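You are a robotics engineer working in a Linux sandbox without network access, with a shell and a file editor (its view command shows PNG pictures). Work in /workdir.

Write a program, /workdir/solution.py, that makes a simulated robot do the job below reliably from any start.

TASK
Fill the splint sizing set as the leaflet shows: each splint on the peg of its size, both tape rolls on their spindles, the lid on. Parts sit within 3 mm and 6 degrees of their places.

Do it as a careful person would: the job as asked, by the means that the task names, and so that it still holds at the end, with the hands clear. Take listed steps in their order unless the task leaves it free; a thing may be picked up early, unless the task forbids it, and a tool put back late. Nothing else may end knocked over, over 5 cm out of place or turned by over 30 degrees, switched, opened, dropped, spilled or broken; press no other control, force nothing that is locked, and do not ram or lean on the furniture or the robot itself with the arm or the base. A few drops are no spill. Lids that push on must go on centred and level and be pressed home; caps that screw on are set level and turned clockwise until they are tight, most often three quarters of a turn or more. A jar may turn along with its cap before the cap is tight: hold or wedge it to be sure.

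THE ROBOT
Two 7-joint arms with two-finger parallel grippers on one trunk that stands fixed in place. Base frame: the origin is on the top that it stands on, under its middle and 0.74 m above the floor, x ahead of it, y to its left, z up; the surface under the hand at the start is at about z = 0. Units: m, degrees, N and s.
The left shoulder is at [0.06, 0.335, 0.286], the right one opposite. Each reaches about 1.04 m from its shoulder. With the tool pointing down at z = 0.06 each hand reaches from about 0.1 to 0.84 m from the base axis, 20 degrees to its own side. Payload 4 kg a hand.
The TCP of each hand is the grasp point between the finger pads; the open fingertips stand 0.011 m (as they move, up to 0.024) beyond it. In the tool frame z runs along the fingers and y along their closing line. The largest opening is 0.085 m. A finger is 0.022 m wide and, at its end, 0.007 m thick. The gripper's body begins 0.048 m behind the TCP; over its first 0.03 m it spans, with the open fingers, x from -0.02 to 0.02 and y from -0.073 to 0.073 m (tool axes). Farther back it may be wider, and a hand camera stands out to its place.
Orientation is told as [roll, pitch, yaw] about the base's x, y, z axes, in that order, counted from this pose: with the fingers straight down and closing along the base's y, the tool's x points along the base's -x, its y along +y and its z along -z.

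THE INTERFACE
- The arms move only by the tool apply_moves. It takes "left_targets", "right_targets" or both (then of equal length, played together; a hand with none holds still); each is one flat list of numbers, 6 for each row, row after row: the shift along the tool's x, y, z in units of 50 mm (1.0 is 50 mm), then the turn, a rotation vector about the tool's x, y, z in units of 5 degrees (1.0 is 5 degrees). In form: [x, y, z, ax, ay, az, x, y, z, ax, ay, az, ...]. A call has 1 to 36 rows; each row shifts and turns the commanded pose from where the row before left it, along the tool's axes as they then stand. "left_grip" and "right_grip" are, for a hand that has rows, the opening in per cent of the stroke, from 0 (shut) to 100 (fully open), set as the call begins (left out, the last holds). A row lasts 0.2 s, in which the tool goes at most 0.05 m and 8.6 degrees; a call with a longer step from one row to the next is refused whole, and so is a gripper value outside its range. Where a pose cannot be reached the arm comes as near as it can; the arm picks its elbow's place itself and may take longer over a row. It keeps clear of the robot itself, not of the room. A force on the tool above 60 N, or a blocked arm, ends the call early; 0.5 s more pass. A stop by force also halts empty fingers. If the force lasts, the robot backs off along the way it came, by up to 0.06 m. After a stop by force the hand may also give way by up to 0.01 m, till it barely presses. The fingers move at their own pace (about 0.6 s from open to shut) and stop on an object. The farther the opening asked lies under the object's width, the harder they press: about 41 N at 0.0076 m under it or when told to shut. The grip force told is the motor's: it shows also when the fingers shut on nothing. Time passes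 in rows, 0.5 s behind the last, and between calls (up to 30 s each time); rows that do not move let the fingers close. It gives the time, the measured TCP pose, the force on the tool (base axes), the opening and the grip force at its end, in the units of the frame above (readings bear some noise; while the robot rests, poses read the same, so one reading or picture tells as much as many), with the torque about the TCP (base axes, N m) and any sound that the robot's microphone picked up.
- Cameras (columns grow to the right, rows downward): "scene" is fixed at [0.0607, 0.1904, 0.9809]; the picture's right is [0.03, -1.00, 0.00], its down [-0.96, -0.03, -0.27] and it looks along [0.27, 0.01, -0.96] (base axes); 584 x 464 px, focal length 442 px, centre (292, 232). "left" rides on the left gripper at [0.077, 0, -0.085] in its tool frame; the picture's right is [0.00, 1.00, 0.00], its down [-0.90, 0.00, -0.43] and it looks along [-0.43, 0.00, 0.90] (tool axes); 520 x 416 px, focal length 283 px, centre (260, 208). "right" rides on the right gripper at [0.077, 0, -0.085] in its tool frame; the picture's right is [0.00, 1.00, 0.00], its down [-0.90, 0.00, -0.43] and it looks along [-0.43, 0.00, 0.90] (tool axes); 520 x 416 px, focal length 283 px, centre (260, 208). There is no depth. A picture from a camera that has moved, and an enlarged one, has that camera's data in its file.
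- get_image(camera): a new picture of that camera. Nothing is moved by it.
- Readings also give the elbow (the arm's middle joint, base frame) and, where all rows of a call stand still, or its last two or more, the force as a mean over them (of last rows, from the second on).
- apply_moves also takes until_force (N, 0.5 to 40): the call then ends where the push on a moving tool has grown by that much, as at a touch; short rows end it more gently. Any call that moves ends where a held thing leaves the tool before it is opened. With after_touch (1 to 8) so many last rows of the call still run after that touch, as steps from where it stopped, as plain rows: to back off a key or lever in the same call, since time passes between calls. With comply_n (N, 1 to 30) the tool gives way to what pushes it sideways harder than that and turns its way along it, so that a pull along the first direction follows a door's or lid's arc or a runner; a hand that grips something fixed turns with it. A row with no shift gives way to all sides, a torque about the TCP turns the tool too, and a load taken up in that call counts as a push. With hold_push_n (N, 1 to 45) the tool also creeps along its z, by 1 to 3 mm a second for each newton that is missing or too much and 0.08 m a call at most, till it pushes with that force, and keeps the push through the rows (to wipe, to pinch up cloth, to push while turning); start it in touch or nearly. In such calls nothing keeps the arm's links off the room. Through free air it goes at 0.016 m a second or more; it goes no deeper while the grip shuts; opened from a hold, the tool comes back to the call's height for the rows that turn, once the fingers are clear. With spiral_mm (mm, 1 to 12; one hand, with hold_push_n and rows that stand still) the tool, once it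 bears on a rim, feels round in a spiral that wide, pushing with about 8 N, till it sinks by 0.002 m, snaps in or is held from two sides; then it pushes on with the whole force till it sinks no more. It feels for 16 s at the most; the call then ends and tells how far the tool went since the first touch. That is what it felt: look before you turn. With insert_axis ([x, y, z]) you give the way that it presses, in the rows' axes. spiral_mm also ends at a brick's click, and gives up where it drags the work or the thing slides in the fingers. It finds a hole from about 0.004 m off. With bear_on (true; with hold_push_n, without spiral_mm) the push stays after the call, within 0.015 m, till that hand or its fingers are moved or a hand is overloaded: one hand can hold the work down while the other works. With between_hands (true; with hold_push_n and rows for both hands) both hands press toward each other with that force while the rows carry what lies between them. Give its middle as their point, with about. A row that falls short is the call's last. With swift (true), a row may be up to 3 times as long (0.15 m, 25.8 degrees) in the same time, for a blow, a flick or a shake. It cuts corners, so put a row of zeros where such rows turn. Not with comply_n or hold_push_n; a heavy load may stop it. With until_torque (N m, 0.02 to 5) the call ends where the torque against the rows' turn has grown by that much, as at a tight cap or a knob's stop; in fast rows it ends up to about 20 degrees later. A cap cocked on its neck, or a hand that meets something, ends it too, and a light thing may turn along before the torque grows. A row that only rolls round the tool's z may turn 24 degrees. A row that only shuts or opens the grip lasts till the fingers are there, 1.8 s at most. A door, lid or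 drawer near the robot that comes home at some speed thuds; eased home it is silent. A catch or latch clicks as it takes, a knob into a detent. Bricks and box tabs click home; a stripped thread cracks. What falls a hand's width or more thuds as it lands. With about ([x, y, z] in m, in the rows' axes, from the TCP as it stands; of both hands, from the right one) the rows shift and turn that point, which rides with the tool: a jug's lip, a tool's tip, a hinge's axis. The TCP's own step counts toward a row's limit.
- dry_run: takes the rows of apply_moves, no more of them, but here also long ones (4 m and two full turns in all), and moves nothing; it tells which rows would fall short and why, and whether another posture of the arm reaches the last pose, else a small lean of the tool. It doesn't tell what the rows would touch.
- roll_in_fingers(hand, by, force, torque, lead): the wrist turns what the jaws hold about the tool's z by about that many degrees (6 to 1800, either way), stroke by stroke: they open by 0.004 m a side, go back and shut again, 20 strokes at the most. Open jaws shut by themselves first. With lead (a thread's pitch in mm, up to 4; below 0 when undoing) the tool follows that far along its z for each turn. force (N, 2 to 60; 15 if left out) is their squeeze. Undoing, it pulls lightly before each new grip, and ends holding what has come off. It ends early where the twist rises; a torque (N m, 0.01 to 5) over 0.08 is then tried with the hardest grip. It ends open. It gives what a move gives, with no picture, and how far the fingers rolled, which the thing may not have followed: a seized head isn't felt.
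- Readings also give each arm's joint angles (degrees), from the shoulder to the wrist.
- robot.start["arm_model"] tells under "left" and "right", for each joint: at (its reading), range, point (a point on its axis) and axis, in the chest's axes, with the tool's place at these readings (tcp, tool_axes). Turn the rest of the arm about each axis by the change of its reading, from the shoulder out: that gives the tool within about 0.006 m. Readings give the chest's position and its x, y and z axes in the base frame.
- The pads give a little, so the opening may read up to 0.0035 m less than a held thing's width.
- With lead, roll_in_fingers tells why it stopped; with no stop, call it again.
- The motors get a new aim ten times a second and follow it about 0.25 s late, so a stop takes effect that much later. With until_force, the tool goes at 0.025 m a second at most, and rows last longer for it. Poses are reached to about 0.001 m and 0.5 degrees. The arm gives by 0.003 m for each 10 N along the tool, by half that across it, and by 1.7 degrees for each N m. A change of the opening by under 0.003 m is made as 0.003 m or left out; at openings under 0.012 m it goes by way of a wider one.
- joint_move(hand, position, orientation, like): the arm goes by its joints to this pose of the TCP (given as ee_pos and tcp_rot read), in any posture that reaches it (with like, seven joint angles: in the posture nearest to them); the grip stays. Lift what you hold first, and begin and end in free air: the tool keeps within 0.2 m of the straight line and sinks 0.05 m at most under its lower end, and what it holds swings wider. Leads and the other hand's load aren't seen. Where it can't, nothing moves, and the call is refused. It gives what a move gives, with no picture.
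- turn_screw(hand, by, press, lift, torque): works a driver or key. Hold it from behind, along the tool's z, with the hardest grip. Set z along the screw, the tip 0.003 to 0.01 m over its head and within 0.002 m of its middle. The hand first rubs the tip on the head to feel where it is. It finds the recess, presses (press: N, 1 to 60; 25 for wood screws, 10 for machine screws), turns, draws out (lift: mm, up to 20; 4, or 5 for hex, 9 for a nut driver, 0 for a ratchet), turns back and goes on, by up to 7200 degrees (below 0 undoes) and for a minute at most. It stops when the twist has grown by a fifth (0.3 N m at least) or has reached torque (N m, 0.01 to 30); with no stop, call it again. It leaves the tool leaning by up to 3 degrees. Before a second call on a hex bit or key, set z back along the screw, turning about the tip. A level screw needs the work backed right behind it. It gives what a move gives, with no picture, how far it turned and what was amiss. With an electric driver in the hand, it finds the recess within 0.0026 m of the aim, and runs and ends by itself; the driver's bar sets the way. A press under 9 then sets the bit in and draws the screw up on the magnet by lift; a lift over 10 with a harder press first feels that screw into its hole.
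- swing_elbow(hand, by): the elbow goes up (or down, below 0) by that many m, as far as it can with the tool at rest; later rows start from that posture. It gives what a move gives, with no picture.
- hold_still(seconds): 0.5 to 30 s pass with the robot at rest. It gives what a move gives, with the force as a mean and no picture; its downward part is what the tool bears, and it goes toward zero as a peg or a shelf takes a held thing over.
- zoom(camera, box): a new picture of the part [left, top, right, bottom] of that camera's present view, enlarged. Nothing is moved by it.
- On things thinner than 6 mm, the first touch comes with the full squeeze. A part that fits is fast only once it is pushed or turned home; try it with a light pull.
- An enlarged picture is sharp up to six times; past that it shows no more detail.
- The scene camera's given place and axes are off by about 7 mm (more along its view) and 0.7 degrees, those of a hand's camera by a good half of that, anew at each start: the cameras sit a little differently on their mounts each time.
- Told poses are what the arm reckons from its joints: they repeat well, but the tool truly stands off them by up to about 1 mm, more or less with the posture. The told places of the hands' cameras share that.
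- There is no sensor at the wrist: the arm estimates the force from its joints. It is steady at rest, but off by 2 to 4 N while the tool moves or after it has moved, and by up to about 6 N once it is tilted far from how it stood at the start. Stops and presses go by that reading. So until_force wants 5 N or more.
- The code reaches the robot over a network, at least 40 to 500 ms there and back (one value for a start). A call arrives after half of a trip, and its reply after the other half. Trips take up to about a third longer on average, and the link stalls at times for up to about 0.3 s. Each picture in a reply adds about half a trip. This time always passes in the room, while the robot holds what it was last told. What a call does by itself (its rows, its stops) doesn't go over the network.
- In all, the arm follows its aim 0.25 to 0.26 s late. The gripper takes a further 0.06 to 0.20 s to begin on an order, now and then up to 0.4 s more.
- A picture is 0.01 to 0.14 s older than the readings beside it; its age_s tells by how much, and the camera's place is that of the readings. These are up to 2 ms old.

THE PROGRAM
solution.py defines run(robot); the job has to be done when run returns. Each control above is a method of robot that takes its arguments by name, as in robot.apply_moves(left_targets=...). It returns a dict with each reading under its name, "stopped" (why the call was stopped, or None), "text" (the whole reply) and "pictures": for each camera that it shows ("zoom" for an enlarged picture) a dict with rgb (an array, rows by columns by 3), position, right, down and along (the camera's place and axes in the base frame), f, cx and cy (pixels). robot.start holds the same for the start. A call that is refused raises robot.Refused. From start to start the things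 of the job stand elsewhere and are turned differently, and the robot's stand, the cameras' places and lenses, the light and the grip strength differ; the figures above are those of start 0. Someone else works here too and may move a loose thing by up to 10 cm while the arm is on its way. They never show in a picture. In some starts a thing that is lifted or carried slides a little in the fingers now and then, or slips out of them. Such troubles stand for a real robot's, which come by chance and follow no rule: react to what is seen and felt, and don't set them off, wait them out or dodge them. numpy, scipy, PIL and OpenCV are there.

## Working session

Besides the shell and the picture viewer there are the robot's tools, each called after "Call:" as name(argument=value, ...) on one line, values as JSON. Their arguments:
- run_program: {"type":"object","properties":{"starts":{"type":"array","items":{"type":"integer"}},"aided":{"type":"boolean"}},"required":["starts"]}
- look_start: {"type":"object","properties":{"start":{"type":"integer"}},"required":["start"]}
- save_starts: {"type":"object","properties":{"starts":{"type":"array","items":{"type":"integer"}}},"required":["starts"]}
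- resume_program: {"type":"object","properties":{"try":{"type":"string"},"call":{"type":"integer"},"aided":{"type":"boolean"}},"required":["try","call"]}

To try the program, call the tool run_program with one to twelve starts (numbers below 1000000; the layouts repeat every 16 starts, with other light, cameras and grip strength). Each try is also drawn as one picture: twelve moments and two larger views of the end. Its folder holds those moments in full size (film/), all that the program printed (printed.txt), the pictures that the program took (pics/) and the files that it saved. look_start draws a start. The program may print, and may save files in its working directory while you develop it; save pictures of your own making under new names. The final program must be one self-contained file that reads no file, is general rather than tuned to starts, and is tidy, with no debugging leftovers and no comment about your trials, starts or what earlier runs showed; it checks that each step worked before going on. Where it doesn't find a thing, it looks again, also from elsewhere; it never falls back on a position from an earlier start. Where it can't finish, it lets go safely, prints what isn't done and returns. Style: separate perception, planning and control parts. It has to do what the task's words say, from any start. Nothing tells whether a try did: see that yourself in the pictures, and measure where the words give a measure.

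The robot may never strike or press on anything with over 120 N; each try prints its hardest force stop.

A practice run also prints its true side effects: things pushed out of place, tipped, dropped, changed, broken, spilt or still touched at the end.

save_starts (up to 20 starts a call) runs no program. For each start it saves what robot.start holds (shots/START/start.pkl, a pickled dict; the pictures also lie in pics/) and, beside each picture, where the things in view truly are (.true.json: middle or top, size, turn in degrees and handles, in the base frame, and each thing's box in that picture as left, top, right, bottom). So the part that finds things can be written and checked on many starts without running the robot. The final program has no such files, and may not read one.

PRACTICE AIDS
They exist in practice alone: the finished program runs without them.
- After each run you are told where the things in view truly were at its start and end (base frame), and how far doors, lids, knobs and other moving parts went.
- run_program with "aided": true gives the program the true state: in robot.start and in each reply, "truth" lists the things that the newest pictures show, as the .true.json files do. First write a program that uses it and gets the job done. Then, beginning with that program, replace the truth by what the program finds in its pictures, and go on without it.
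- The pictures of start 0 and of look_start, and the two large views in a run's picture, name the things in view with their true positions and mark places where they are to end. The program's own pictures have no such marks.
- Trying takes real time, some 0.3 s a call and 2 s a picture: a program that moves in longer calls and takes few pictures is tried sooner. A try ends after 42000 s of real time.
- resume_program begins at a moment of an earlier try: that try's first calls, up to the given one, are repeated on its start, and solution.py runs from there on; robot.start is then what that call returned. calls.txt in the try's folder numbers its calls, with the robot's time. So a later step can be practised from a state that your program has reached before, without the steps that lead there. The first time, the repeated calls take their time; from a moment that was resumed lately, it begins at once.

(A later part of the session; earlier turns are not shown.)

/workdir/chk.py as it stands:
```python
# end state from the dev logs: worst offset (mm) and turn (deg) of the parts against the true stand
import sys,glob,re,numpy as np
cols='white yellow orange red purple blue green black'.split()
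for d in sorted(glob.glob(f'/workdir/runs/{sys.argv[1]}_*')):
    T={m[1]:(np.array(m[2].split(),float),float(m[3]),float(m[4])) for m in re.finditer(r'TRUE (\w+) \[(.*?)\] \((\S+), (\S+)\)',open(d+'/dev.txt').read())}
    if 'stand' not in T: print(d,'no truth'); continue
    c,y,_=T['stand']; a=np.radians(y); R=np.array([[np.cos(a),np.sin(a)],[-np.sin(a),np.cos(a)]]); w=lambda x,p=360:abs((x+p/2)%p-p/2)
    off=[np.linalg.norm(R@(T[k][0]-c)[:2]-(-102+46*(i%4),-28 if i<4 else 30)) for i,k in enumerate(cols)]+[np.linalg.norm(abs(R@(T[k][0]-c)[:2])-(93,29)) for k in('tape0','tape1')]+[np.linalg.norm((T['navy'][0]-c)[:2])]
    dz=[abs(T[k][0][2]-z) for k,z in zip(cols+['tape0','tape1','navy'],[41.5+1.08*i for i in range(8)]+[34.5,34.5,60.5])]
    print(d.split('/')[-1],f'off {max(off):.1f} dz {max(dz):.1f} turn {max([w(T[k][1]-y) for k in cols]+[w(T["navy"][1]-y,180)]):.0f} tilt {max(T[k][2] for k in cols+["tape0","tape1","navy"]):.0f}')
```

```bash
cd /workdir; python3 chk.py 029; n=$(grep -n "arm was blocked" runs/029_start51/dev.txt | head -1 | cut -d: -f1); sed -n "$((n-32)),$((n+26))p" runs/029_start51/dev.txt | grep -v -E "best_spin|fit_lid" | cut -c1-190; grep -c "ERR" runs/029_*/dev.txt
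```

```text
029_start48 off 2.0 dz 0.5 turn 1 tilt 180
029_start51 off 1.2 dz 0.5 turn 3 tilt 0
029_start53 off 2.2 dz 0.5 turn 2 tilt 0
029_start55 off 0.6 dz 0.5 turn 1 tilt 0
029_start57 off 1.3 dz 0.5 turn 2 tilt 0
029_start59 off 1.2 dz 0.5 turn 1 tilt 0
029_start62 off 1.4 dz 0.5 turn 1 tilt 180
029_start63 off 1.3 dz 0.5 turn 2 tilt 0
[1024s c881] turn_joints right -> [ 43.2  19.9   0.5 122.2  -0.5  38.1  27.1] want [ 43.9  19.9   0.  122.2  -0.3  38.1  27. ] err[-0.2  0.2 -0.3]
[1024s c881] drive right [302. -98. 124.] y-163 l-0 roll 27 elb 7 w 44.1 F 18.8
[1025s c884] fit_held tape d[ 0.4  0.  -0. ] rot[ 0.  -0.2  0. ] sup 0.99 seen 0.85 col 0.99 | true-est [ 0.3  0.4 -0.1] y-106 tilt 0/0
[1025s c884] fit_stand [213.8 -55.2   0. ] y-43.1 t0.0 sup 0.79 seen 0.37
[1030s c887] feel_towards short 2.0 err[0.1 0.3 2. ]
[1032s c888] set_opening 55.0 -> 55.2 F 0.0
[1034s c891] fit_stand [214.1 -55.4  -0. ] y-43.0 t0.0 sup 0.85 seen 0.50
[1034s c892] fit_on_post tape d[-0.1  0.4  0. ] sup 0.99 seen 1.00 col 0.96 | true-est [0.3 0.3 0.5] y-106 tilt 0/0
[1034s c892] in_place tape roll 1 True [-0.3  0.2  0. ] y-48.0 t0.0
[1038s c894] drive right [ 167. -221.  148.] y105 l18 roll 152 elb 2
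[1039s c897] fit_resting tape [ 176.2 -253.2    0. ] y0.0 t0.0 sup 1.00 seen 1.00 | true-est [-0.2  0.2  0.5] y-127 tilt 0/0
[1039s c897] transfer == tape roll 2 left yaw 162 lean 0 open 55 spin 60 goal [ 262.2 -140.    22. ] y17.0 t0.0
[1044s c899] untwist from [ 15.1 -21.2 -68.5  93.7 -19.8  94.4  26.7] rise 0.00
[1049s c900] turn_joints right -> [-69.4  -2.5  -9.9  92.6  -0.8  89.6   0.9] want [-79.9  -2.    0.   92.2  -0.1  89.9   0.1] err[ 0.3  0.3 -0.2]
[1049s c900] drive right [ 112. -625.  396.] y100 l0 roll 1 elb 8
[1054s c902] drive left [ 176. -253.  120.] y162 l0 roll -59 elb 1
[1054s c905] fit_resting tape [ 176.4 -254.     0. ] y0.0 t0.0 sup 1.00 seen 1.00 | true-est [-0.4  1.   0.5] y-127 tilt 0/0
[1061s c908] feel_towards short -0.5 err[ 1.2 -0.2 -0.5]
[1062s c909] set_opening 39.5 -> 43.2 F 14.8
[1063s c912] fit_held tape d[ 0.2 -0.2  0.1] rot[-0.1  0.1 -0. ] sup 0.98 seen 0.83 col 1.00 | true-est [-0.3  0.8  0.5] y-127 tilt 0/0
[1067s c916] drive left [ 264. -140.  125.] y179 l-0 roll -62 elb 10 w 43.2 F 14.8
[1068s c919] fit_held tape d[ 0.1 -0.2  0.3] rot[ 0. -0.  0.] sup 0.99 seen 0.84 col 0.99 | true-est [-0.1  0.8  0.1] y-127 tilt 0/0
[1068s c919] fit_stand [214.5 -56.1  -0.1] y-43.1 t0.0 sup 0.86 seen 0.50
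[1074s c922]   stop: apply_moves stopped in row 13 (left hand): the force on the tool changed by as much as was asked; the commanded pose now lies on the row's lin
[1074s c922] feel_towards short 4.4 err[ 0.3 -0.6  4.4]
[1075s c923] set_opening 55.0 -> 55.2 F 0.0
[1078s c926] fit_stand [214.6 -56.1  -0.1] y-43.0 t0.0 sup 0.90 seen 0.51
[1078s c927] fit_on_post tape d[ 0.  -0.5  0. ] sup 1.00 seen 1.00 col 0.96 | true-est [0.2 0.3 0.5] y-123 tilt 0/0
[1078s c927] in_place tape roll 2 True [ 0.4 -0.4  0. ] y60.0 t0.0
[1081s c929] drive left [ 505. -217.  155.] y150 l6 roll -22 elb 5
[1082s c932] fit_resting black [ 512.2 -246.4   19.9] y99.4 t98.7 sup 0.60 seen 1.00 | true-est [ 0.2 -0.1 -0.8] y97 tilt 98/99
[1082s c932] transfer == black splint (size 8) left yaw 99 lean 55 open 41 spin None goal [ 450. -220.    0.] y-0.0 t0.0
[1088s c934]   stop: apply_moves stopped in row 21 (left hand): the arm was blocked; the commanded pose is now the measured one
[1088s c934]   ~ drive the left arm was stopped (stopped in row 21 (left hand): the arm was blocked; the commanded pose is now the measured one)
[1088s c934]   !! advance the left arm was stopped (stopped in row 21 (left hand): the arm was blocked; the commanded pose is now the measured one)
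[1091s c936] drive left [ 509. -215.  155.] y75 l6 roll 51 elb 38
[1092s c939] fit_resting black [ 512.  -247.    19.9] y97.7 t98.7 sup 0.61 seen 1.00 | true-est [-0.4  0.4 -0.8] y98 tilt 98/99
[1092s c939] transfer == black splint (size 8) left yaw -82 lean -49 open 41 spin None goal [ 450. -220.    0.] y-20.0 t0.0
[1097s c941] untwist from [-24.7  55.  -26.7  68.5 -25.4  51.8  -9. ] rise 0.00
[1099s c942] turn_joints left -> [-37.1  52.   -0.5  68.7 -48.7  60.5   3.4] want [-37.4  51.9   0.   68.9 -49.5  60.4   3.9] err[-0.4 -0.  -0.2]
[1102s c944] drive left [ 493. -108.  124.] y-82 l-49 roll -44 elb 7
[1103s c947] fit_resting black [ 511.9 -246.3   19.9] y98.7 t98.7 sup 0.65 seen 1.00 | true-est [ 0.2 -0.2 -0.8] y97 tilt 98/99
[1110s c950] feel_towards short -0.0 err[ 0. -0. -0.]
[1112s c951] set_opening 25.3 -> 28.8 F 18.2
[1112s c954] fit_held black d[-0.6 -0.3  2.3] rot[0.  2.2 0. ] sup 0.76 seen 0.61 col 0.58 | true-est [-0.  -0.3 -0.8] y97 tilt 97/99
[1121s c958] untwist from [-100.8   54.9   49.2   98.4   20.     7.8  -77.8] rise 0.00
[1127s c959] turn_joints left -> [ -71.3   45.8   -0.3   97.3   89.7   37.3 -128.5] want [ -71.6   45.9    0.    97.2   89.2   37.1 -128.4] err[-0.1 -0.1  0.1]
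[1127s c959] drive left [ 438. -216.  129.] y160 l50 roll -128 elb 7 w 28.8 F 19.5
[1128s c962] fit_held black d[-0.5 -0.2  2.7] rot[0.1 1.3 0.1] sup 0.90 seen 0.63 col 0.82 | true-est [ 0.4  0.1 -0.9] y47 tilt 1/0
[1134s c965] feel_towards short 3.2 err[ 0.5 -1.   3.2]
[1136s c966] set_opening 40.8 -> 41.1 F 0.1
[1139s c970] fit_resting black [ 452.5 -221.6    0. ] y-20.0 t0.0 sup 0.85 seen 1.00 | true-est [-0.5  0.6 -0.1] y47 tilt 0/0
[1139s c970] spin_scores SPIN black post 0 off -138 elev 34 max 3.7 err -1.0
[1139s c970] transfer == black splint (size 8) left yaw -106 lean -0 open 41 spin 0 goal [261.4 -58.8  22. ] y-43.0 t0.0
[1143s c972] drive left [ 452. -222.  122.] y-106 l-0 roll -135 elb 41
[1144s c975] fit_resting black [ 452.1 -221.2    0. ] y26.0 t0.0 sup 0.82 seen 1.00 | true-est [-0.1  0.2 -0.1] y1 tilt 0/0
[1151s c978] feel_towards short -1.2 err[ 0.8  0.5 -1.2]
runs/029_start48/dev.txt:0
runs/029_start51/dev.txt:0
runs/029_start53/dev.txt:0
runs/029_start55/dev.txt:0
runs/029_start57/dev.txt:0
runs/029_start59/dev.txt:0
runs/029_start62/dev.txt:0
runs/029_start63/dev.txt:0
```

```bash
cd /workdir; ls; cat build.sh; grep -n "ATTEMPTS" src/*.py; wc -l src/*.py
```

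```text
__pycache__
build.sh
chk.py
dev.py
dev.txt
e1.py
e10.py
e11.py
e12.py
e13.py
e2.py
e3.py
e4.py
e5.py
e6.py
e7.py
e8.py
e9.py
ed.py
kin0.py
m.png
mont.py
o1.txt
o2.txt
off.py
pics
runs
shots
sm.sh
solution.py
sp.py
src
src_v1
src_v2
src_v3
src_v4
src_v5
src_v6
st.py
start0
sv.py
t1.py
t10.py
t11.py
t12.py
t13.py
t14.py
t15.py
t16.py
t17.py
t18.py
t19.py
t2.py
t20.py
t21.py
t22.py
t23.py
t24.py
t25.py
t26.py
t27.py
t28.py
t29.py
t3.py
t30.py
t31.py
t4.py
t5.py
t6.py
t7.py
t8.py
t9.py
tl.py
v
xlib.py
cd /workdir; cat src/[0-9]_*.py > solution.py; [ "$1" = dev ] && sed "s/^_DROPS=\[0,/_DROPS=[${2:-0},/" dev.py >> solution.py; python3 -m py_compile solution.py
src/4_control.py:10:ATTEMPTS = 12               # how often one part is gone to before the next one has its turn
src/4_control.py:666:        for _ in range(ATTEMPTS):
   349 src/1_model.py
   808 src/2_perception.py
   514 src/3_planning.py
   717 src/4_control.py
  2388 total
```

```bash
cd /workdir; cat src/4_control.py
```

```text
# ======================================================================================
# CONTROL
# ======================================================================================

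SQUEEZE = 4.5 * MM          # how far under a part's width the fingers are told to close
TOUCH = 8.0                 # newtons that count as a touch
SIGHT = {"splint": 0.24, "roll": 0.24, "lid": 0.28}     # from how far a part is measured
ROWS_PER_CALL = 36
ATTEMPTS = 12               # how often one part is gone to before the next one has its turn
TURNS = 3                   # how many turns a part may have in vain


class Setback(Exception):
    """A step has not worked out: the part is looked at again and the step is planned anew."""


class Lost(Setback):
    """A part has been searched for in vain."""


class Hidden(Setback):
    """No camera can be brought to show a place."""


class Blocked(Setback):
    """No hand can take a part where it lies."""


MISHAPS = (Setback, ArithmeticError, ValueError, RuntimeError, cv2.error)


def command(robot, control, **arguments):
    try:
        return getattr(robot, control)(**arguments)
    except robot.Refused as refusal:
        raise Setback(f"the robot refused a call ({refusal})") from None


class Arm:
    """One arm with its camera: sends poses to it as rows and keeps its readings."""

    def __init__(self, robot, side):
        self.robot, self.side, self.camera = robot, side, Camera()
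        self.note(robot.start)
        self.aim = self.tool
        self.camera_in_tool = inverse(self.tool) @ camera_pose(robot.start["pictures"][side])
        self.load, self.hold, self.sighted = None, None, None
        self.trail, self.dead_ends = [], 0

    def note(self, reply):
        side = self.side
        self.tool = frame(reply[f"{side}_ee_pos"])
        self.tool[:3, :3] = Rotation.from_euler("xyz", reply[f"{side}_tcp_rot"], degrees=True).as_matrix()
        self.tool = self.tool @ TOOL_DOWN
        self.opening = reply[f"{side}_gripper_width"]
        self.squeeze = reply[f"{side}_grasp_force"]
        self.elbow = np.array(reply[f"{side}_elbow"])
        self.angles = reply[f"{side}_joint angles"] * JOINT_SIGNS[side]
        self.roll = self.angles[6]

    def rows(self, tools):
        rows = []
        for before, after in zip([self.aim, *tools], tools):
            step = inverse(before) @ after
            rows += [*step[:3, 3] / 0.05, *Rotation.from_matrix(step[:3, :3]).as_rotvec(degrees=True) / 5]
        return {f"{self.side}_targets": [round(float(value), 6) for value in rows]}

    def reaches(self, tools):
        return "would fall short" not in command(self.robot, "dry_run", **self.rows(tools))["text"]

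    def follow(self, tools, opening=None, **guard):
        """Moves through some poses; returns why the move was stopped, or None."""
        grip = {} if opening is None else {f"{self.side}_grip": float(np.clip(100 * opening / STROKE, 0, 100))}
        reply = command(self.robot, "apply_moves", **self.rows(tools), **grip, **guard)
        self.note(reply)
        (length,), (angle,) = step_sizes(np.array([self.tool, tools[-1]]))
        astray = reply["stopped"] or length > 2.5 * MM or angle > 1.5
        self.aim = self.tool if astray else between(tools[-1], self.tool, 0.4)
        return reply["stopped"]

    def move(self, tools, opening=None):
        for first in range(0, len(tools), ROWS_PER_CALL):
            if reason := self.follow(tools[first:first + ROWS_PER_CALL], opening):
                raise Setback(f"the {self.side} arm was stopped ({reason})")

    def glide(self, goal, step=0.035):
        self.move(line(self.aim, goal, step))

    def feel_towards(self, goal, force=TOUCH):
        """Moves gently, slowest at the end, until a touch; returns how far short of the goal it is."""
        way = (self.aim - goal)[:3, 3]
        length = np.linalg.norm(way)
        near = shifted(goal, way * min(1.0, 8 * MM / length))
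        self.follow(line(self.aim, near, max(4 * MM, length / 28)) + line(near, goal, 1.5 * MM), until_force=force)
        return (self.tool - goal)[:3, 3] @ way / length

    def set_opening(self, opening):
        self.follow([self.aim], opening)

    def settle(self):
        self.note(command(self.robot, "hold_still", seconds=0.5))

    def turn_joints(self, goal, angles):
        orientation = Rotation.from_matrix((goal @ TOOL_DOWN)[:3, :3]).as_euler("xyz", degrees=True)
        reply = command(self.robot, "joint_move", hand=self.side, position=goal[:3, 3].tolist(),
                        orientation=orientation.tolist(), like=(angles * JOINT_SIGNS[self.side]).tolist())
        self.note(reply)
        self.aim = self.tool if reply["stopped"] else goal

    @property
    def twisted(self):
        """Whether the arm has wandered from the posture that the planner reckons with."""
        return abs(self.angles[2]) > 35 or np.linalg.norm(self.elbow - Posture(self.side, self.tool).elbow[0]) > 0.07

    @property
    def solids(self):
        return arm_solids(self.side, self.tool, self.elbow, self.opening)

    @property
    def points(self):
        return body_points(self.opening, self.load, self.hold)

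    @property
    def load_width(self):
        return self.load.width_in(self.hold)

    @property
    def gripping(self):
        return self.squeeze > 5 and self.opening > self.load_width - SQUEEZE + 0.7 * MM


class Robot:
    """Both arms and the cameras: one arm works while the other is parked."""

    def __init__(self, robot, planner):
        self.robot, self.planner = robot, planner
        self.arms = {side: Arm(robot, side) for side in SIDES}
        self.scene_camera = Camera()
        self.active = self.arms[SIDES[0]]

    def view_of(self, picture, arm=None):
        solids = [solid for other in self.arms.values() if other is not arm for solid in other.solids]
        if arm is None:
            return View(picture, self.scene_camera, camera_pose(picture), solids)
        return View(picture, arm.camera, arm.tool @ arm.camera_in_tool, solids + arm.solids[:7] + arm.solids[-1:])

    def look(self, arm=None):
        """A new picture from a hand's camera, once the hand has come to rest, or from the scene camera."""
        if arm is not None:
            arm.settle()
        name = "scene" if arm is None else arm.side
        return self.view_of(command(self.robot, "get_image", camera=name)["pictures"][name], arm)

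    def zoom(self, arm, wide, point, radius):
        """An enlarged picture round a point of the present view."""
        half = wide.size / 2 * np.clip(2 * radius * wide.scale(point) / wide.size[1], 1 / 6, 0.8)
        centre = np.clip(wide.project(point), half, wide.size - half)
        box = [int(value) for value in (*(centre - half), *(centre + half))]
        return self.view_of(command(self.robot, "zoom", camera=arm.side, box=box)["pictures"]["zoom"], arm)

    def starts(self):
        return {side: arm.aim for side, arm in self.arms.items()}

    def travel(self, arm, goal, opening=None):
        """Takes an arm to a pose by a clear path, once the other arm is out of its way."""
        self.park(self.arms[other_side(arm.side)])
        self.active = arm
        self.drive(arm, goal, opening)

    def park(self, arm):
        goal = self.planner.parking[arm.side]
        if np.linalg.norm((arm.aim - goal)[:3, 3]) > 0.02:
            self.drive(arm, goal)

    def drive(self, arm, goal, opening=None):
        points = body_points(max(arm.opening, opening or 0), arm.load, arm.hold)
        start = arm.aim
        path = self.planner.route(self.obstacles(arm), start, goal, arm.roll, points) or []
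        for tools in np.array_split(path, len(path) // 24 + 1):
            if not len(tools) or not arm.reaches(tools):
                self.untwist(arm)
                if not len(tools) or not arm.reaches(tools):
                    self.planner.refused.append((arm.side, goal))
                    self.back_out(arm)
                    raise Setback(f"the {arm.side} arm has no way there")
            arm.move(tools, opening)
            if arm.twisted:
                self.untwist(arm)
        arm.trail, arm.dead_ends = [start] + path, 0

    def obstacles(self, arm):
        return self.planner.obstacles(arm.side, [arm.load], self.arms[other_side(arm.side)].solids)

    def untwist(self, arm):
        """Brings an arm back into its elbow-up posture, where there is room for that."""
        here = arm.aim
        if (way := self.planner.untwist(self.obstacles(arm), here, arm.angles, arm.points)) is not None:
            with suppress(Setback):
                arm.turn_joints(*way)
            if np.linalg.norm((arm.aim - here)[:3, 3]) > MM:
                arm.glide(here)

    def back_out(self, arm):
        """An arm that finds no way on, time and again, goes back the way it came."""
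        arm.dead_ends += 1
        if arm.dead_ends >= 2 and arm.trail:
            points = arm.points
            stops, arm.trail = [arm.aim] + [lifted(tool, points) for tool in arm.trail[::-1]], []
            self.planner.refused.append((arm.side, arm.aim))
            arm.move([tool for a, b in zip(stops, stops[1:]) for tool in line(a, b, 0.045)])

    def go_and_face(self, target, distance, seen_from=(), subject=None, only=None):
        """Aims a hand's camera at a target; returns that arm."""
        for _ in range(4):
            starts = self.starts() if only is None else {only.side: only.aim}
            choice = next(self.planner.viewpoints(target, distance, starts, (only or self.active).side,
                                                  seen_from, subject), None)
            if choice is None:
                raise Hidden("there is no viewpoint to be had")
            try:
                self.travel(self.arms[choice[0]], choice[1], 0.06)
                return self.active
            except Setback:
                self.planner.refused.append(choice)
        raise Setback("no viewpoint can be reached")


class Looking:
    """Moves the cameras about and keeps the world up to date."""

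    def __init__(self, robot, world):
        self.robot, self.world = robot, world
        self.recent = []

    def survey(self):
        """Each hand looks all round from on high; from that the large things and the parts are placed."""
        robot, world, views = self.robot, self.world, []
        for height, rolls, lean in ((0.38, (135, 45, -45, -135), 0), (0.45, (150, 75, 0, -75, -150), 12)):
            for arm in robot.arms.values():
                position = (*arm.aim[:2, 3], height)
                swing = Posture(arm.side, arm.aim).angles[0, 0]
                arm.glide(shifted(arm.aim, UP * (height - arm.aim[2, 3])))
                for roll in np.copysign(1, arm.roll) * np.array(rolls):
                    goal = tool_pose(position, swing + 180 - roll, lean)
                    arm.move(arc(arm.side, arm.aim, goal, arm.roll, body_points(STROKE), 0))
                    views.append(robot.look(arm))
            views.append(robot.look())
            for camera in {view.camera for view in views}:
                camera.learn_table([view for view in views if view.camera is camera])
            votes = Votes(views)
            world.stand, world.lid.pose = find_stand(votes, world), find_lid(votes)
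            world.leaflet = find_leaflet(votes, world)
            if all(pose is not None for pose in (world.stand, world.lid.pose, world.leaflet)):
                break
        world.cartons, world.bare = votes.cartons(), votes.bare_table()
        if world.stand is None or world.leaflet is None:
            raise Setback("the stand or the leaflet is nowhere to be seen")
        for part in world.parts[:-1]:
            part.pose = next((match.pose for match in standing(views, part, world)), None)
        self.recent = views

    def picture(self, arm, subject=None):
        """A new picture; the parts in it, but for the subject, are noted on the way."""
        view = self.robot.look(arm)
        self.recent = self.recent[-11:] + [view]
        if arm.camera.calibrated:
            track_parts(view, self.world, subject)
        return view

    def calibrate(self, arm):
        """Learns how a hand's camera sits from views of the stand from three sides."""
        views, poses = [], []
        for _ in range(9):
            middle = carry(self.world.stand, UP * PLATE_TOP)
            self.robot.go_and_face(middle, 0.25, [bearing(view, middle) for view in views], only=arm)
            view = self.picture(arm)
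            fit = fit_stand([view], self.world, reach=4 * MM, search=25 * MM, free=True)
            if fit.support < 0.6:
                self.seek_stand(arm)
                views, poses = [], []
                continue
            views, poses = views[-2:] + [view], poses[-2:] + [fit.pose]
            if len(views) == 3 and (stand := calibrate_mount(arm.camera, views, poses)) is not None:
                self.world.stand = stand
                return
        raise Setback("the stand cannot be made out")

    def overview(self, target, only=None):
        """Yields wide views of a place from several sides."""
        seen_from = []
        for _ in range(3):
            view = self.picture(self.robot.go_and_face(target, 0.38, seen_from, only=only))
            seen_from.append(bearing(view, target))
            yield view

    def seek_stand(self, arm):
        """Finds the stand again after it has been moved, and with it what sits on it."""
        world, views = self.world, []
        riders = [part for part in world.parts if part.pose is not None and world.on_stand(part)]
        for view in self.overview(world.stand[:3, 3], arm):
            views.append(view)
            if (guess := find_stand(Votes(views), world)) is not None:
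                fit = fit_stand([view], world, guess, 4 * MM, 12 * MM, free=not arm.camera.calibrated)
                if fit.support > 0.6:
                    before, world.stand = world.stand, frame((*fit.pose[:2, 3], 0), yaw_of(fit.pose))
                    for part in riders:
                        part.pose = world.stand @ inverse(before) @ part.pose
                    return
        raise Setback("the stand cannot be found")

    def check_stand(self, arm, view):
        """Refines the stand's pose from a view; it is a setback if the stand is plainly not there any more."""
        world = self.world
        load = [] if arm.load in (None, world.lid) else placed(arm.load.shape[:1], arm.tool @ arm.hold)
        supports = []
        for search in (0, 12 * MM):
            fit = fit_stand([view], world, search=search, blockers=load)
            if fit.seen < 0.15:
                return
            if fit.support > 0.6:
                world.stand = frame((*fit.pose[:2, 3], 0), yaw_of(fit.pose))
                return
            supports.append(fit.support)
        if supports[0] < 0.4:
            world.stand_moved = True
            raise Setback("the stand is not where it was")
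< truncated lines 328-394 >
...nt[-1], part.middle))
            if view is None:
                misses += 1
                continue
            hits += 1
            if part.kind != "splint" or not part.upright:
                return True
            scores = spin_scores(view, part, world)
            total = scores + total * (apart(before, part.pose) < 4 * MM)
            if (yaw := best_spin(scores)) is not None or (yaw := best_spin(total)) is not None:
                part.pose = part.pose @ frame(yaw=yaw - part.yaw)
                if hits > 1 or world.in_place(part) or not world.on_stand(part):
                    return True
        return hits > misses

    def examine(self, part):
        """Makes out a part that may lie any way, from close views of several sides. False if it is not there."""
        world, spot, found, views, seen_from = self.world, part.middle, [], [], []
        while len(seen_from) < min(4, len(found) + 2):
            try:
                arm = self.face_point(spot, SIGHT[part.kind], seen_from, part)
            except Hidden:
                break
            wide = self.picture(arm, part)
            seen_from.append(bearing(wide, spot))
            patch = min(stray_patches(wide, part, world, spot[2]), default=None, key=lambda patch: patch.misses(spot))
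            if patch is None or patch.misses(spot) > (0.05 if found else 0.13):
                continue
            found.append(patch)
            views.append(self.robot.zoom(arm, wide, patch.point, 0.06))
            spot = crossing(found)
            if len(found) > 1 and (fit := fit_fallen(found, views, part, world)).support > 0.6:
                part.pose = fit.pose
                return True
        return False

    def review(self):
        """Looks over the filled stand from its front; what does not look right counts as not seated."""
        world = self.world
        arm = self.face_point(carry(world.stand, UP * PEG_TOP), 0.26, behind(world.stand, 40))
        wide = self.picture(arm)
        self.check_stand(arm, wide)
        for part in world.parts[:-1]:
            part.pose = world.seat_of(part)
            close = self.robot.zoom(arm, wide, part.middle, 0.04)
            if (pose := confirm(wide, close, part, world)) is not None:
                part.pose = pose
                if part.kind == "splint" and (yaw := best_spin(spin_scores(close, part, world))) is not None:
                    part.pose = pose @ frame(yaw=yaw - part.yaw)
            part.seated = pose is not None and world.in_place(part)
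        world.reviewed = True

    def face(self, part, seen_from=(), only=None):
        return self.face_point(part.middle, SIGHT[part.kind], seen_from, part, only)

    def face_point(self, target, distance, seen_from, subject=None, only=None):
        """Aims a calibrated camera at a point; returns its arm."""
        arm = self.robot.go_and_face(target, distance, seen_from, subject, only)
        if not arm.camera.calibrated:
            self.calibrate(arm)
            self.robot.go_and_face(target, distance, seen_from, subject, arm)
        return arm

    @staticmethod
    def faces(arm, part):
        """Whether a hand's camera has a part close in front of it already."""
        x, y, z = carry(inverse(arm.tool), part.middle)
        return arm.camera.calibrated and np.hypot(x, y) < 0.02 and 0.06 < z < 0.2

    def measure(self, arm, part):
        """Updates a part's pose from where the hand is; returns the close view, or None if it is not there."""
        world, wide = self.world, self.picture(arm, part)
        if world.on_stand(part):
            self.check_stand(arm, wide)
        last, guesses = part.pose, [part.pose]
        nearest = min((match.pose for match in standing([wide], part, world)), default=None,
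                      key=lambda pose: apart(pose, last))
        if nearest is not None and apart(nearest, last) < 0.15:
            guesses.insert(0 if part.on_table else 1, nearest)
        for part.pose in guesses:
            close = self.robot.zoom(arm, wide, part.middle, 0.055 if part.kind == "lid" else 0.045)
            if (pose := confirm(wide, close, part, world)) is not None:
                part.pose = pose
                return close
        part.pose = last
        return None


class Handling:
    """Picks parts up, carries them and puts them down, checking each step."""

    def __init__(self, robot, looking, planner, world):
        self.robot, self.looking, self.planner, self.world = robot, looking, planner, world

    def transfer(self, part, aside=False):
        """One move of a part: to its seat, or to a spot from where it can be taken better."""
        plan = self.planner.transfer(part, self.robot.starts(), self.robot.active.side, aside)
        if plan is None:
            self.planner.refused.clear()
            raise Blocked(f"no hand can take the {part.name}")
        arm = self.robot.arms[plan.side]
        if not arm.camera.calibrated:
            self.looking.measure(self.looking.face(part, only=arm), part)
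            return self.transfer(part, aside)
        self.pick(arm, part, plan)
        if plan.spin is None:
            self.put_down(arm, plan.goal)
        else:
            self.put_on_stand(arm, plan.spin)

    def pick(self, arm, part, plan):
        grasp, points, before = plan.grasp, body_points(plan.opening), part.pose
        self.robot.travel(arm, drawn_back(grasp, points), plan.opening)
        view = self.looking.measure(arm, part)
        if view is None:
            self.planner.refused.append((arm.side, grasp))
            raise Setback(f"the {part.name} does not show where it was")
        (length,), (angle,) = step_sizes(np.array([before, part.pose]))
        if length > 6 * MM or angle > 10:
            raise Setback(f"the {part.name} has been moved")
        grasp = part.pose @ inverse(before) @ grasp
        if self.planner.obstacles(arm.side, [part], tight=plan.tight).access(grasp, points, SPARE / 3) < -1.5 * MM:
            raise Setback(f"something is in the way at the {part.name}")
        if not arm.reaches(line(arm.aim, grasp)):
            self.planner.refused.append((arm.side, grasp))
            raise Setback(f"the {part.name} is out of reach this way")
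        arm.glide(grasp @ frame(-UP * 0.07))
        if arm.feel_towards(grasp) > 3 * MM:
            self.planner.refused.append((arm.side, grasp))
            part.doubtful = True
            raise Setback(f"the fingers met something at the {part.name}")
        self.grip(arm, part)
        arm.glide(shifted(arm.aim, UP * 0.035), 8 * MM)
        arm.glide(lifted(arm.aim, arm.points))

    def grip(self, arm, part):
        opened, width = arm.opening, part.width_in(inverse(arm.tool) @ part.pose)
        arm.set_opening(width - SQUEEZE)
        arm.load, arm.hold, arm.sighted = part, inverse(arm.tool) @ part.pose, None
        arm.hold[1, 3] -= carry(arm.hold, part.centre)[1]
        if not arm.gripping or arm.opening > width + 3 * MM:
            arm.load = None
            arm.set_opening(opened)
            raise Setback(f"the fingers have missed the {part.name}")
        self.world.reviewed &= part.kind == "lid"
        self.check_hold(arm, self.robot.look(arm))

    def check_hold(self, arm, wide):
        """Sees whether the held part has slid in the fingers since the last look, and allows for that."""
        part = arm.load
        if not arm.gripping:
            raise Setback(f"the {part.name} has slipped out")
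        close = self.robot.zoom(arm, wide, arm.tool[:3, 3] + 8 * MM * arm.tool[:3, 2], 0.045)
        fit = fit_held(close, part, arm.tool, arm.hold)
        if fit.support < 0.6:
            return
        now, first = inverse(arm.tool) @ fit.pose, arm.sighted is None
        before = arm.hold if first else arm.sighted
        (length,), (angle,) = step_sizes(np.array([before @ frame(part.centre), now @ frame(part.centre)]))
        noise = 2.5 if first else 1.0 if part.kind == "splint" else 0.0
        if length > noise * MM or angle > 1.2 * noise:
            arm.hold, arm.sighted = now @ inverse(before) @ arm.hold, now
        elif first:
            arm.sighted = now

    def hover(self, arm, goal):
        """Carries the held part over a goal; returns the picture taken there."""
        part = arm.load
        self.robot.travel(arm, lifted(goal @ inverse(arm.hold), arm.points))
        part.pose = arm.tool @ arm.hold
        view = self.looking.picture(arm, part)
        self.check_hold(arm, view)
        return view

    def room_at(self, arm, goal):
        """Whether the hand can leave the held part at a goal and open there."""
        obstacles, points = self.planner.obstacles(arm.side, [arm.load]), body_points(arm.load_width + PLAY)
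        return obstacles.access(goal @ inverse(arm.hold), points, SPARE / 3) > -2 * MM

    def put_on_stand(self, arm, spin):
        part, world = arm.load, self.world
        clear, play = (0.085 - LEDGE, 3 * MM) if part.kind == "lid" else (PEG_TOP - PLATE_TOP + 6 * MM, 8 * MM)
        for _ in range(4):
            if not self.room_at(arm, world.seat_of(part, spin)):
                break
            self.looking.check_stand(arm, self.hover(arm, world.seat_of(part, spin)))
            goal = world.seat_of(part, spin)
            if apart(goal @ inverse(arm.hold), arm.aim) < 5 * MM:
                if self.lower(arm, goal, clear) < play:
                    return self.let_go(arm, goal)
                arm.glide(lifted(arm.aim, arm.points), 0.015)
        raise Setback(f"the {part.name} does not go on")

    def put_down(self, arm, goal):
        part = arm.load
        self.hover(arm, goal)
        taken = min(solid.distance(carry(goal, part.shape[0].points)).min() for solid in self.world.solids([part]))
        if taken < 0 or not self.room_at(arm, goal) or self.lower(arm, goal, 0.06) > 6 * MM:
            raise Setback(f"the {part.name} cannot be put down there")
        self.let_go(arm, goal)

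    @staticmethod
    def lower(arm, goal, clear):
        """Lowers the held part until it rests; returns how far above its goal that is."""
        tool, beyond = goal @ inverse(arm.hold), 2 * MM
        arm.glide(shifted(tool, UP * (arm.aim - tool)[2, 3]))
        arm.glide(shifted(tool, UP * clear), 0.02)
        return arm.feel_towards(shifted(tool, -UP * beyond)) - beyond

    @staticmethod
    def let_go(arm, pose):
        opening = arm.load_width + PLAY
        arm.load.pose, arm.load = pose, None
        arm.set_opening(opening)
        arm.glide(drawn_back(arm.aim, body_points(opening)), 0.02)

    def recover(self):
        """After a setback: the hand comes up, and what it still holds goes down on a free spot."""
        arm = self.robot.active
        if (part := arm.load) is not None:
            part.pose = arm.tool @ arm.hold
            if not arm.gripping:
                part.pose, arm.load = frame(part.pose[:3, 3] * (1, 1, 0), part.yaw), None
                part.doubtful, self.world.reviewed = True, False
        if lowest(arm.aim, arm.points) < CRUISE - 5 * MM:
            arm.follow(line(arm.aim, lifted(arm.aim, arm.points), 0.015))
        if arm.load is not None:
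            if (goal := self.planner.set_down(arm.side, arm.aim, part, arm.hold)) is None:
                raise Setback(f"there is no room to put the {part.name} down")
            self.put_down(arm, goal)

    def stand_down(self):
        """Ends with empty hands that touch nothing; as a last resort the load is lowered where it is."""
        for _ in range(3):
            with suppress(*MISHAPS):
                return self.recover()
        arm = self.robot.active
        if arm.load is not None:
            with suppress(*MISHAPS):
                arm.feel_towards(shifted(arm.aim, -UP * lowest(arm.aim, arm.points)))
                self.let_go(arm, arm.tool @ arm.hold)


class Job:
    """The steps of the leaflet, each repeated until the pictures show that it is done."""

    def __init__(self, robot):
        self.world = World()
        self.planner = Planner(self.world)
        self.robot = Robot(robot, self.planner)
        self.looking = Looking(self.robot, self.world)
        self.handling = Handling(self.robot, self.looking, self.planner, self.world)

    def run(self):
        self.looking.survey()
        self.planner.choose_parking()
        failures = Counter()
        for _ in range(4 * len(self.world.parts)):
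            waiting = [part for part in self.world.parts if self.is_due(part) and failures[part] < TURNS]
            if not waiting:
                return
            part = min(waiting, key=lambda part: failures[part])
            self.work_on(part)
            failures[part] += self.is_due(part)

    def is_due(self, part):
        return not part.seated and (part is not self.world.lid or self.world.filled)

    def work_on(self, part):
        """Goes to a part again and again until it is seen in its place, or has had its turn."""
        mishaps = Counter()
        self.planner.refused.clear()
        for _ in range(ATTEMPTS):
            if not self.is_due(part) or mishaps[Lost] > 1 or mishaps[Blocked] > 3:
                return
            try:
                self.advance(part)
            except MISHAPS as mishap:
                print(f"{part.name}: {mishap}")
                mishaps[type(mishap)] += 1
                part.doubtful |= sum(mishaps.values()) % 3 == 0

    def advance(self, part):
        """Looks at a part and, if it is not in its place, makes the next move with it."""
        world = self.world
        self.handling.recover()
        if world.stand_moved:
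            self.looking.seek_stand(self.robot.active)
            world.stand_moved = False
        self.looking.locate(part)
        part.seated = world.in_place(part) and (part is not world.lid or world.reviewed)
        if part.seated:
            return
        if part is world.lid and not world.reviewed:
            if not part.on_table:
                return self.handling.transfer(part, aside=True)
            self.looking.review()
        if self.is_due(part):
            try:
                self.handling.transfer(part)
            except Blocked:
                if not self.make_room(part):
                    raise

    def make_room(self, part):
        """Moves a part that is in the way of another one to a free spot. False if there is none to move."""
        for other in self.planner.neighbours(part):
            with suppress(Blocked, Lost):
                other.seated = False
                self.looking.locate(other)
                self.handling.transfer(other, aside=True)
                return True
        return False


def run(robot):
    job = Job(robot)
    try:
        job.run()
    except MISHAPS as mishap:
        print(f"Stopped: {mishap}")
    job.handling.stand_down()
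    left = [part.name for part in job.world.parts if not part.seated]
    print("Not done: " + ", ".join(left) if left else "The set is filled and closed.")
```

```bash
cd /workdir; cat src/1_model.py
```

```text
"""Fills the splint sizing set in the leaflet's order: back row, front row, tape rolls, lid.

The file has four parts: the shapes of things (model), finding them in pictures (perception),
choosing grasps and paths (planning), and moving the arms and checking the result (control).
Lengths are in metres and angles in degrees; a pose is a 4 x 4 matrix in the base frame.
"""
import itertools
from collections import Counter
from contextlib import suppress
from dataclasses import dataclass, replace
from functools import cached_property, lru_cache

import cv2
import numpy as np
from scipy import ndimage
from scipy.optimize import least_squares, minimize
from scipy.spatial import ConvexHull
from scipy.spatial.transform import Rotation

MM = 0.001
UP = np.array([0.0, 0.0, 1.0])


# ======================================================================================
# MODEL: frames and the shapes of the set and of the robot
# ======================================================================================

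def frame(position=(0, 0, 0), yaw=0.0, pitch=0.0):
    """Pose at a position, pitched about its own y and turned about the vertical."""
    pose = np.eye(4)
    pose[:3, :3] = Rotation.from_euler("ZY", [yaw, pitch], degrees=True).as_matrix()
    pose[:3, 3] = position
    return pose


def twist(shift, turn):
    """Pose of a shift and a rotation vector in radians."""
    pose = frame(shift)
    pose[:3, :3] = Rotation.from_rotvec(turn).as_matrix()
    return pose


def inverse(pose):
    return np.linalg.inv(pose)


def carry(pose, points):
    return np.asarray(points) @ pose[:3, :3].T + pose[:3, 3]


def carry_each(poses, point):
    return poses[:, :3, :3] @ point + poses[:, :3, 3]


def shifted(pose, shift):
    return frame(shift) @ pose


def yaw_of(pose):
    return np.degrees(np.arctan2(-pose[0, 1], pose[1, 1]))


def tilt_of(pose):
    return np.degrees(np.arccos(np.clip(pose[2, 2], -1, 1)))


def heading_of(pose):
    """The way in which a tilted pose's z leans."""
    return np.degrees(np.arctan2(pose[1, 2], pose[0, 2]))


def wrap(angle, period=360.0):
    return (angle + period / 2) % period - period / 2


def heading(yaw):
    return np.array([np.cos(np.radians(yaw)), np.sin(np.radians(yaw)), 0.0])


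def apart(first, second):
    """Distance between two poses, seen from above."""
    return np.linalg.norm(first[:2, 3] - second[:2, 3])


class Solid:
    """A convex body: its corner points give its outline, its faces the distance from it."""

    def __init__(self, points, faces=None):
        self.points = np.asarray(points, float)
        if faces is not None:
            self.faces = faces

    @cached_property
    def faces(self):
        return np.unique(ConvexHull(self.points).equations.round(6), axis=0)

    @cached_property
    def flat(self):
        return np.linalg.svd(self.points - self.points.mean(0), compute_uv=False)[2] < 1e-7

    def at(self, pose):
        return Solid(carry(pose, self.points), None if self.flat else self.faces @ inverse(pose))

    def distance(self, points, within=0.05):
        """Lower bound of each point's distance (negative inside), capped at `within`."""
        low, high = self.points.min(0) - within, self.points.max(0) + within
        near = ((points > low) & (points < high)).all(-1)
        result = np.full(points.shape[:-1], within)
        if near.any():
            gaps = points[near] @ self.faces[:, :3].T + self.faces[:, 3]
            result[near] = np.minimum(gaps.max(1), within)
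        return result


def turned(profile, centre=(0, 0), sides=40):
    """Body of revolution from (radius, height) pairs in millimetres."""
    angles = np.linspace(0, 2 * np.pi, sides, endpoint=False)
    return Solid(MM * np.array([(centre[0] + r * np.cos(a), centre[1] + r * np.sin(a), z)
                                for r, z in profile for a in angles]))


def slab(levels):
    """Box with round corners from (half length, half width, corner radius, height) in mm."""
    points = []
    for a, b, r, z in levels:
        for quarter, (sx, sy) in enumerate([(1, 1), (-1, 1), (-1, -1), (1, -1)]):
            for t in (quarter + np.linspace(0, 1, 5)) * np.pi / 2:
                points.append((sx * (a - r) + r * np.cos(t), sy * (b - r) + r * np.sin(t), z))
    return Solid(MM * np.array(points))


def block(*levels):
    """Hull of level rectangles, each (x from, x to, y from, y to, height) in millimetres."""
    return Solid(MM * np.array([(x, y, z) for x0, x1, y0, y1, z in levels
                                for x, y in ((x0, y0), (x1, y0), (x1, y1), (x0, y1))]))


def rod(start, end, radius):
    axis = np.subtract(end, start)
    length = np.linalg.norm(axis)
    pose = frame(start)
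    pose[:3, :3] = Rotation.align_vectors([axis], [UP])[0].as_matrix()
    return turned([(radius / MM, 0), (radius / MM, length / MM)], sides=12).at(pose)


def placed(shape, pose):
    return [solid.at(pose) for solid in shape]


# The stand: x runs from peg 1 to the spindles, y from the front row to the back row.
PLATE_TOP = 22 * MM
LEDGE = 14 * MM
PEG_TOP = 50 * MM
SEAT_SHIFT, SEAT_RISE, SEAT_TURN = 2.2 * MM, 3 * MM, 3.0    # what counts as being in place
PEGS = [(-102 + 46 * (i % 4), -28 if i < 4 else 30) for i in range(8)]
SPINDLES = [(93, 29), (93, -29)]
BASE_SHAPE = slab([(126.5, 62.5, 8.5, 0), (128, 64, 10, 1.5), (128, 64, 10, 13), (127, 63, 9, 14)])
PLATE_SHAPE = slab([(123.25, 59.25, 3, 14.3), (123.25, 59.25, 3, 20.5), (122.8, 58.8, 2.5, 21.55),
                    (121.75, 57.75, 1.5, 22)])
POST_SHAPES = [turned([(r, 22), (r, 38), (0.755 * r, 46), (0.36 * r, 50)], peg)
               for peg, r in zip(PEGS, 7.0 + 0.8 * np.arange(8))]
POST_SHAPES += [turned([(11.75, 22), (11.75, 42), (9, 47)], spindle) for spindle in SPINDLES]
STAND_SHAPE = [BASE_SHAPE, PLATE_SHAPE] + POST_SHAPES

HANDLE_TOP = 93 * MM
LID_SHAPE = [block((-128, 128, -64, 64, 0), (-128, 128, -64, 64, 71)),
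             slab([(31 + 4 * np.cos(a), 4 + 4 * np.cos(a), 0.01 + 4 * np.cos(a), z + 4 * np.sin(a))
                   for z, sign in ((75, -1), (89, 1)) for a in sign * np.radians([0, 30, 60, 90])])]

LEAFLET_FRONT, LEAFLET_RISE = -96.5, 265.0
LEAFLET_FACE = block((-210, 210, LEAFLET_FRONT, LEAFLET_FRONT, 0), (-210, 210, 57, 57, LEAFLET_RISE))
LEAFLET_SHAPE = [block((-210, 210, LEAFLET_FRONT, 96.5, 0), (-210, 210, 55, 60, LEAFLET_RISE))]
BEHIND_LEAFLET = block((-900, 900, 150, 400, 0), (-900, 900, 150, 400, 900))


@dataclass(eq=False)
class Part:
    """A loose part. Its origin is the middle of its underside; a splint's window faces -y."""
    name: str
    kind: str
    colour: str
    width: float
    height: float
    shape: list
    seat: np.ndarray
    post: int = None
    pose: np.ndarray = None
    seated: bool = False
    doubtful: bool = False

    @property
    def yaw(self):
        return 0.0 if self.pose is None else yaw_of(self.pose)

    @property
    def upright(self):
        return tilt_of(self.pose) < (50 if self.kind == "lid" else 25)

    @property
    def on_table(self):
        return self.pose[2, 3] < 4 * MM and tilt_of(self.pose) < 3

    @property
    def body(self):
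        """The solid that has the part's colour; of the clear lid, that is the handle."""
        return self.shape[1 if self.kind == "lid" else 0]

    @cached_property
    def centre(self):
        return (self.body.points.min(0) + self.body.points.max(0)) / 2

    @property
    def middle(self):
        return carry(self.pose, self.centre)

    def turned_over(self, pose):
        return pose @ frame(UP * self.height, pitch=180)

    def on_its_side(self, spot, towards, tilt=90):
        """Pose lying on the table with its top towards a heading; a splint may rest on its taper."""
        pose = frame(spot, towards, np.clip(tilt, 90, 100 if self.kind == "splint" else 90)) @ frame(-self.centre)
        return shifted(pose, -UP * carry(pose, self.body.points)[:, 2].min())

    def width_in(self, hold):
        """How wide it is between the fingers: across, or from end to end."""
        return self.height if abs(hold[1, 2]) > 0.7 else self.width

    @cached_property
    def profile(self):
        """Heights and radii of a splint's outer wall."""
        i = self.post
        return (self.height * np.array([0, 0.632, 0.88, 1]),
                MM * np.array([9.3 + 0.8 * i, 9.3 + 0.8 * i, 7 + 0.76 * i, 4.2 + 0.44 * i]))


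def make_parts():
    """All parts, in the order of the leaflet's steps."""
    parts = []
    colours = ["white", "yellow", "orange", "red", "purple", "blue", "green", "black"]
    for i in reversed(range(8)):
        splint = Part(f"{colours[i]} splint (size {i + 1})", "splint", colours[i],
                      (18.6 + 1.6 * i) * MM, (39.1 + 2.17 * i) * MM, [],
                      frame((PEGS[i][0] * MM, PEGS[i][1] * MM, PLATE_TOP)), i)
        heights, radii = splint.profile
        splint.shape = [turned(list(zip(radii / MM, heights / MM)))]
        parts.append(splint)
    for i, (x, y) in enumerate(SPINDLES):
        shape = [turned([(22, 0.5), (22, 24.5)]), turned([(14.5, 25)]), turned([(12.4, 25)])]
        parts.append(Part(f"tape roll {i + 1}", "roll", "tape", 44 * MM, 25 * MM, shape,
                          frame((x * MM, y * MM, PLATE_TOP)), 8 + i))
    parts.append(Part("lid", "lid", "navy", 16 * MM, HANDLE_TOP, LID_SHAPE, frame(UP * LEDGE)))
    return parts


# The robot. Tool axes: z along the fingers, y along their closing line, the camera towards +x.
STROKE = 85 * MM
SHOULDERS = {"left": np.array([0.06, 0.33, 0.286]), "right": np.array([0.06, -0.33, 0.286])}
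JOINT_SIGNS = {"left": np.array([-1, 1, 1, 1, 1, 1, 1]), "right": np.array([1, 1, -1, 1, -1, 1, -1])}
UPPER_ARM, FOREARM, WRIST_TO_TCP = 0.4208, 0.3144, 0.3095
LINK_RADIUS = 0.05
TOOL_DOWN = np.diag([-1.0, 1.0, -1.0, 1.0])
CAMERA_IN_TOOL = np.array([0.077, 0.0, -0.085])
TRUNK = [turned([(49, 0), (49, 50), (35, 95)], sides=16),
         block((-105, 72, -26, 26, 93), (-105, 72, -26, 26, 109)),
         block((-105, -45, -32, 32, 93), (-105, -45, -32, 32, 125)),
         rod((0, 0, 0.09), (-0.2, 0, 0.81), 0.018)]
ARM_BASES = {side: turned([(49, 0), (49, 160), (62, 250), (62, 335)], shoulder[:2] / MM, 16)
             for side, shoulder in SHOULDERS.items()}


def tool_pose(position, yaw, lean=0.0):
    """Tool pointing down; a positive lean tips the hand away from its camera's side."""
    return frame(position, yaw, lean) @ TOOL_DOWN


def fingertip(opening):
    """How far the fingertips stand beyond the TCP."""
    sine = (opening / 2 - 5 * MM) / (57 * MM)
    return 24.2 * MM - 57 * MM * (1 - np.sqrt(1 - sine ** 2))


@lru_cache(maxsize=None)
def hand_shape(opening_mm):
    """Fingers (first six solids), body, cameras and wrist, in the tool frame."""
    gap, tip = opening_mm / 2, fingertip(opening_mm * MM) / MM
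    finger = [[(-11, 11, gap, gap + 7, tip), (-11, 11, gap, gap + 7, tip - 38)],
              [(-8, 8, gap + 7, gap + 13.5, tip - 5), (-14, 14, gap + 4, gap + 28, tip - 44)],
              [(-15, 15, gap + 2, gap + 32, tip - 44), (-19, 19, 10, 70, -70), (-19, 19, 10, 66, -92)]]
    shape = [block(*[(x0, x1, side * y0, side * y1, z) for x0, x1, y0, y1, z in levels])
             for side in (1, -1) for levels in finger]
    return shape + [block((-20, 20, -25, 25, -46), (-22, 22, -42, 42, -76)),
                    turned([(39, -76), (39, -150), (42, -200), (47, -310)], sides=12),
                    block((62, 101, -16, 16, -78), (38, 101, -16, 16, -118)),
                    block((35, 82, -46, 46, -138), (35, 82, -46, 46, -165)),
                    block((-55, -30, -19, 19, -78), (-55, -30, -19, 19, -120))]


class World:
    """What is known of the table: where the stand, the leaflet, the parts and the cartons are."""

    def __init__(self):
        self.parts = make_parts()
        self.lid = self.parts[-1]
        self.stand = None
        self.leaflet = None
        self.cartons = []
        self.bare = np.zeros((0, 3))
        self.stand_moved = False
        self.reviewed = False

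    @property
    def filled(self):
        return all(part.seated for part in self.parts[:-1])

    def pose_of(self, part):
        return self.seat_of(part) if part.seated else part.pose

    def seat_of(self, part, spin=0.0):
        return self.stand @ part.seat @ frame(yaw=spin)

    def on_stand(self, part):
        """Whether a part is on its own post or, for the lid, over the stand."""
        return (part.pose[2, 3] > LEDGE / 2 and apart(part.pose, self.seat_of(part)) < 0.012
                and tilt_of(part.pose) < 12)

    def in_place(self, part):
        error = inverse(self.seat_of(part)) @ part.pose
        period = {"splint": 360, "roll": 1, "lid": 180}[part.kind]
        return (np.linalg.norm(error[:2, 3]) < SEAT_SHIFT and -2 * SEAT_RISE < error[2, 3] < SEAT_RISE
                and max(tilt_of(error), abs(wrap(yaw_of(error), period))) < SEAT_TURN)

    def fixtures(self):
        solids = TRUNK + list(ARM_BASES.values()) + self.cartons
        if self.leaflet is not None:
            solids += placed(LEAFLET_SHAPE, self.leaflet)
        return solids

    def stand_solids(self):
        return [] if self.stand is None else placed(STAND_SHAPE, self.stand)

    def part_solids(self, without=()):
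        return [solid for part in self.parts
                if part not in without and self.pose_of(part) is not None
                for solid in placed(part.shape, self.pose_of(part)) if not solid.flat]

    def solids(self, without=()):
        return self.fixtures() + self.stand_solids() + self.part_solids(without)
```

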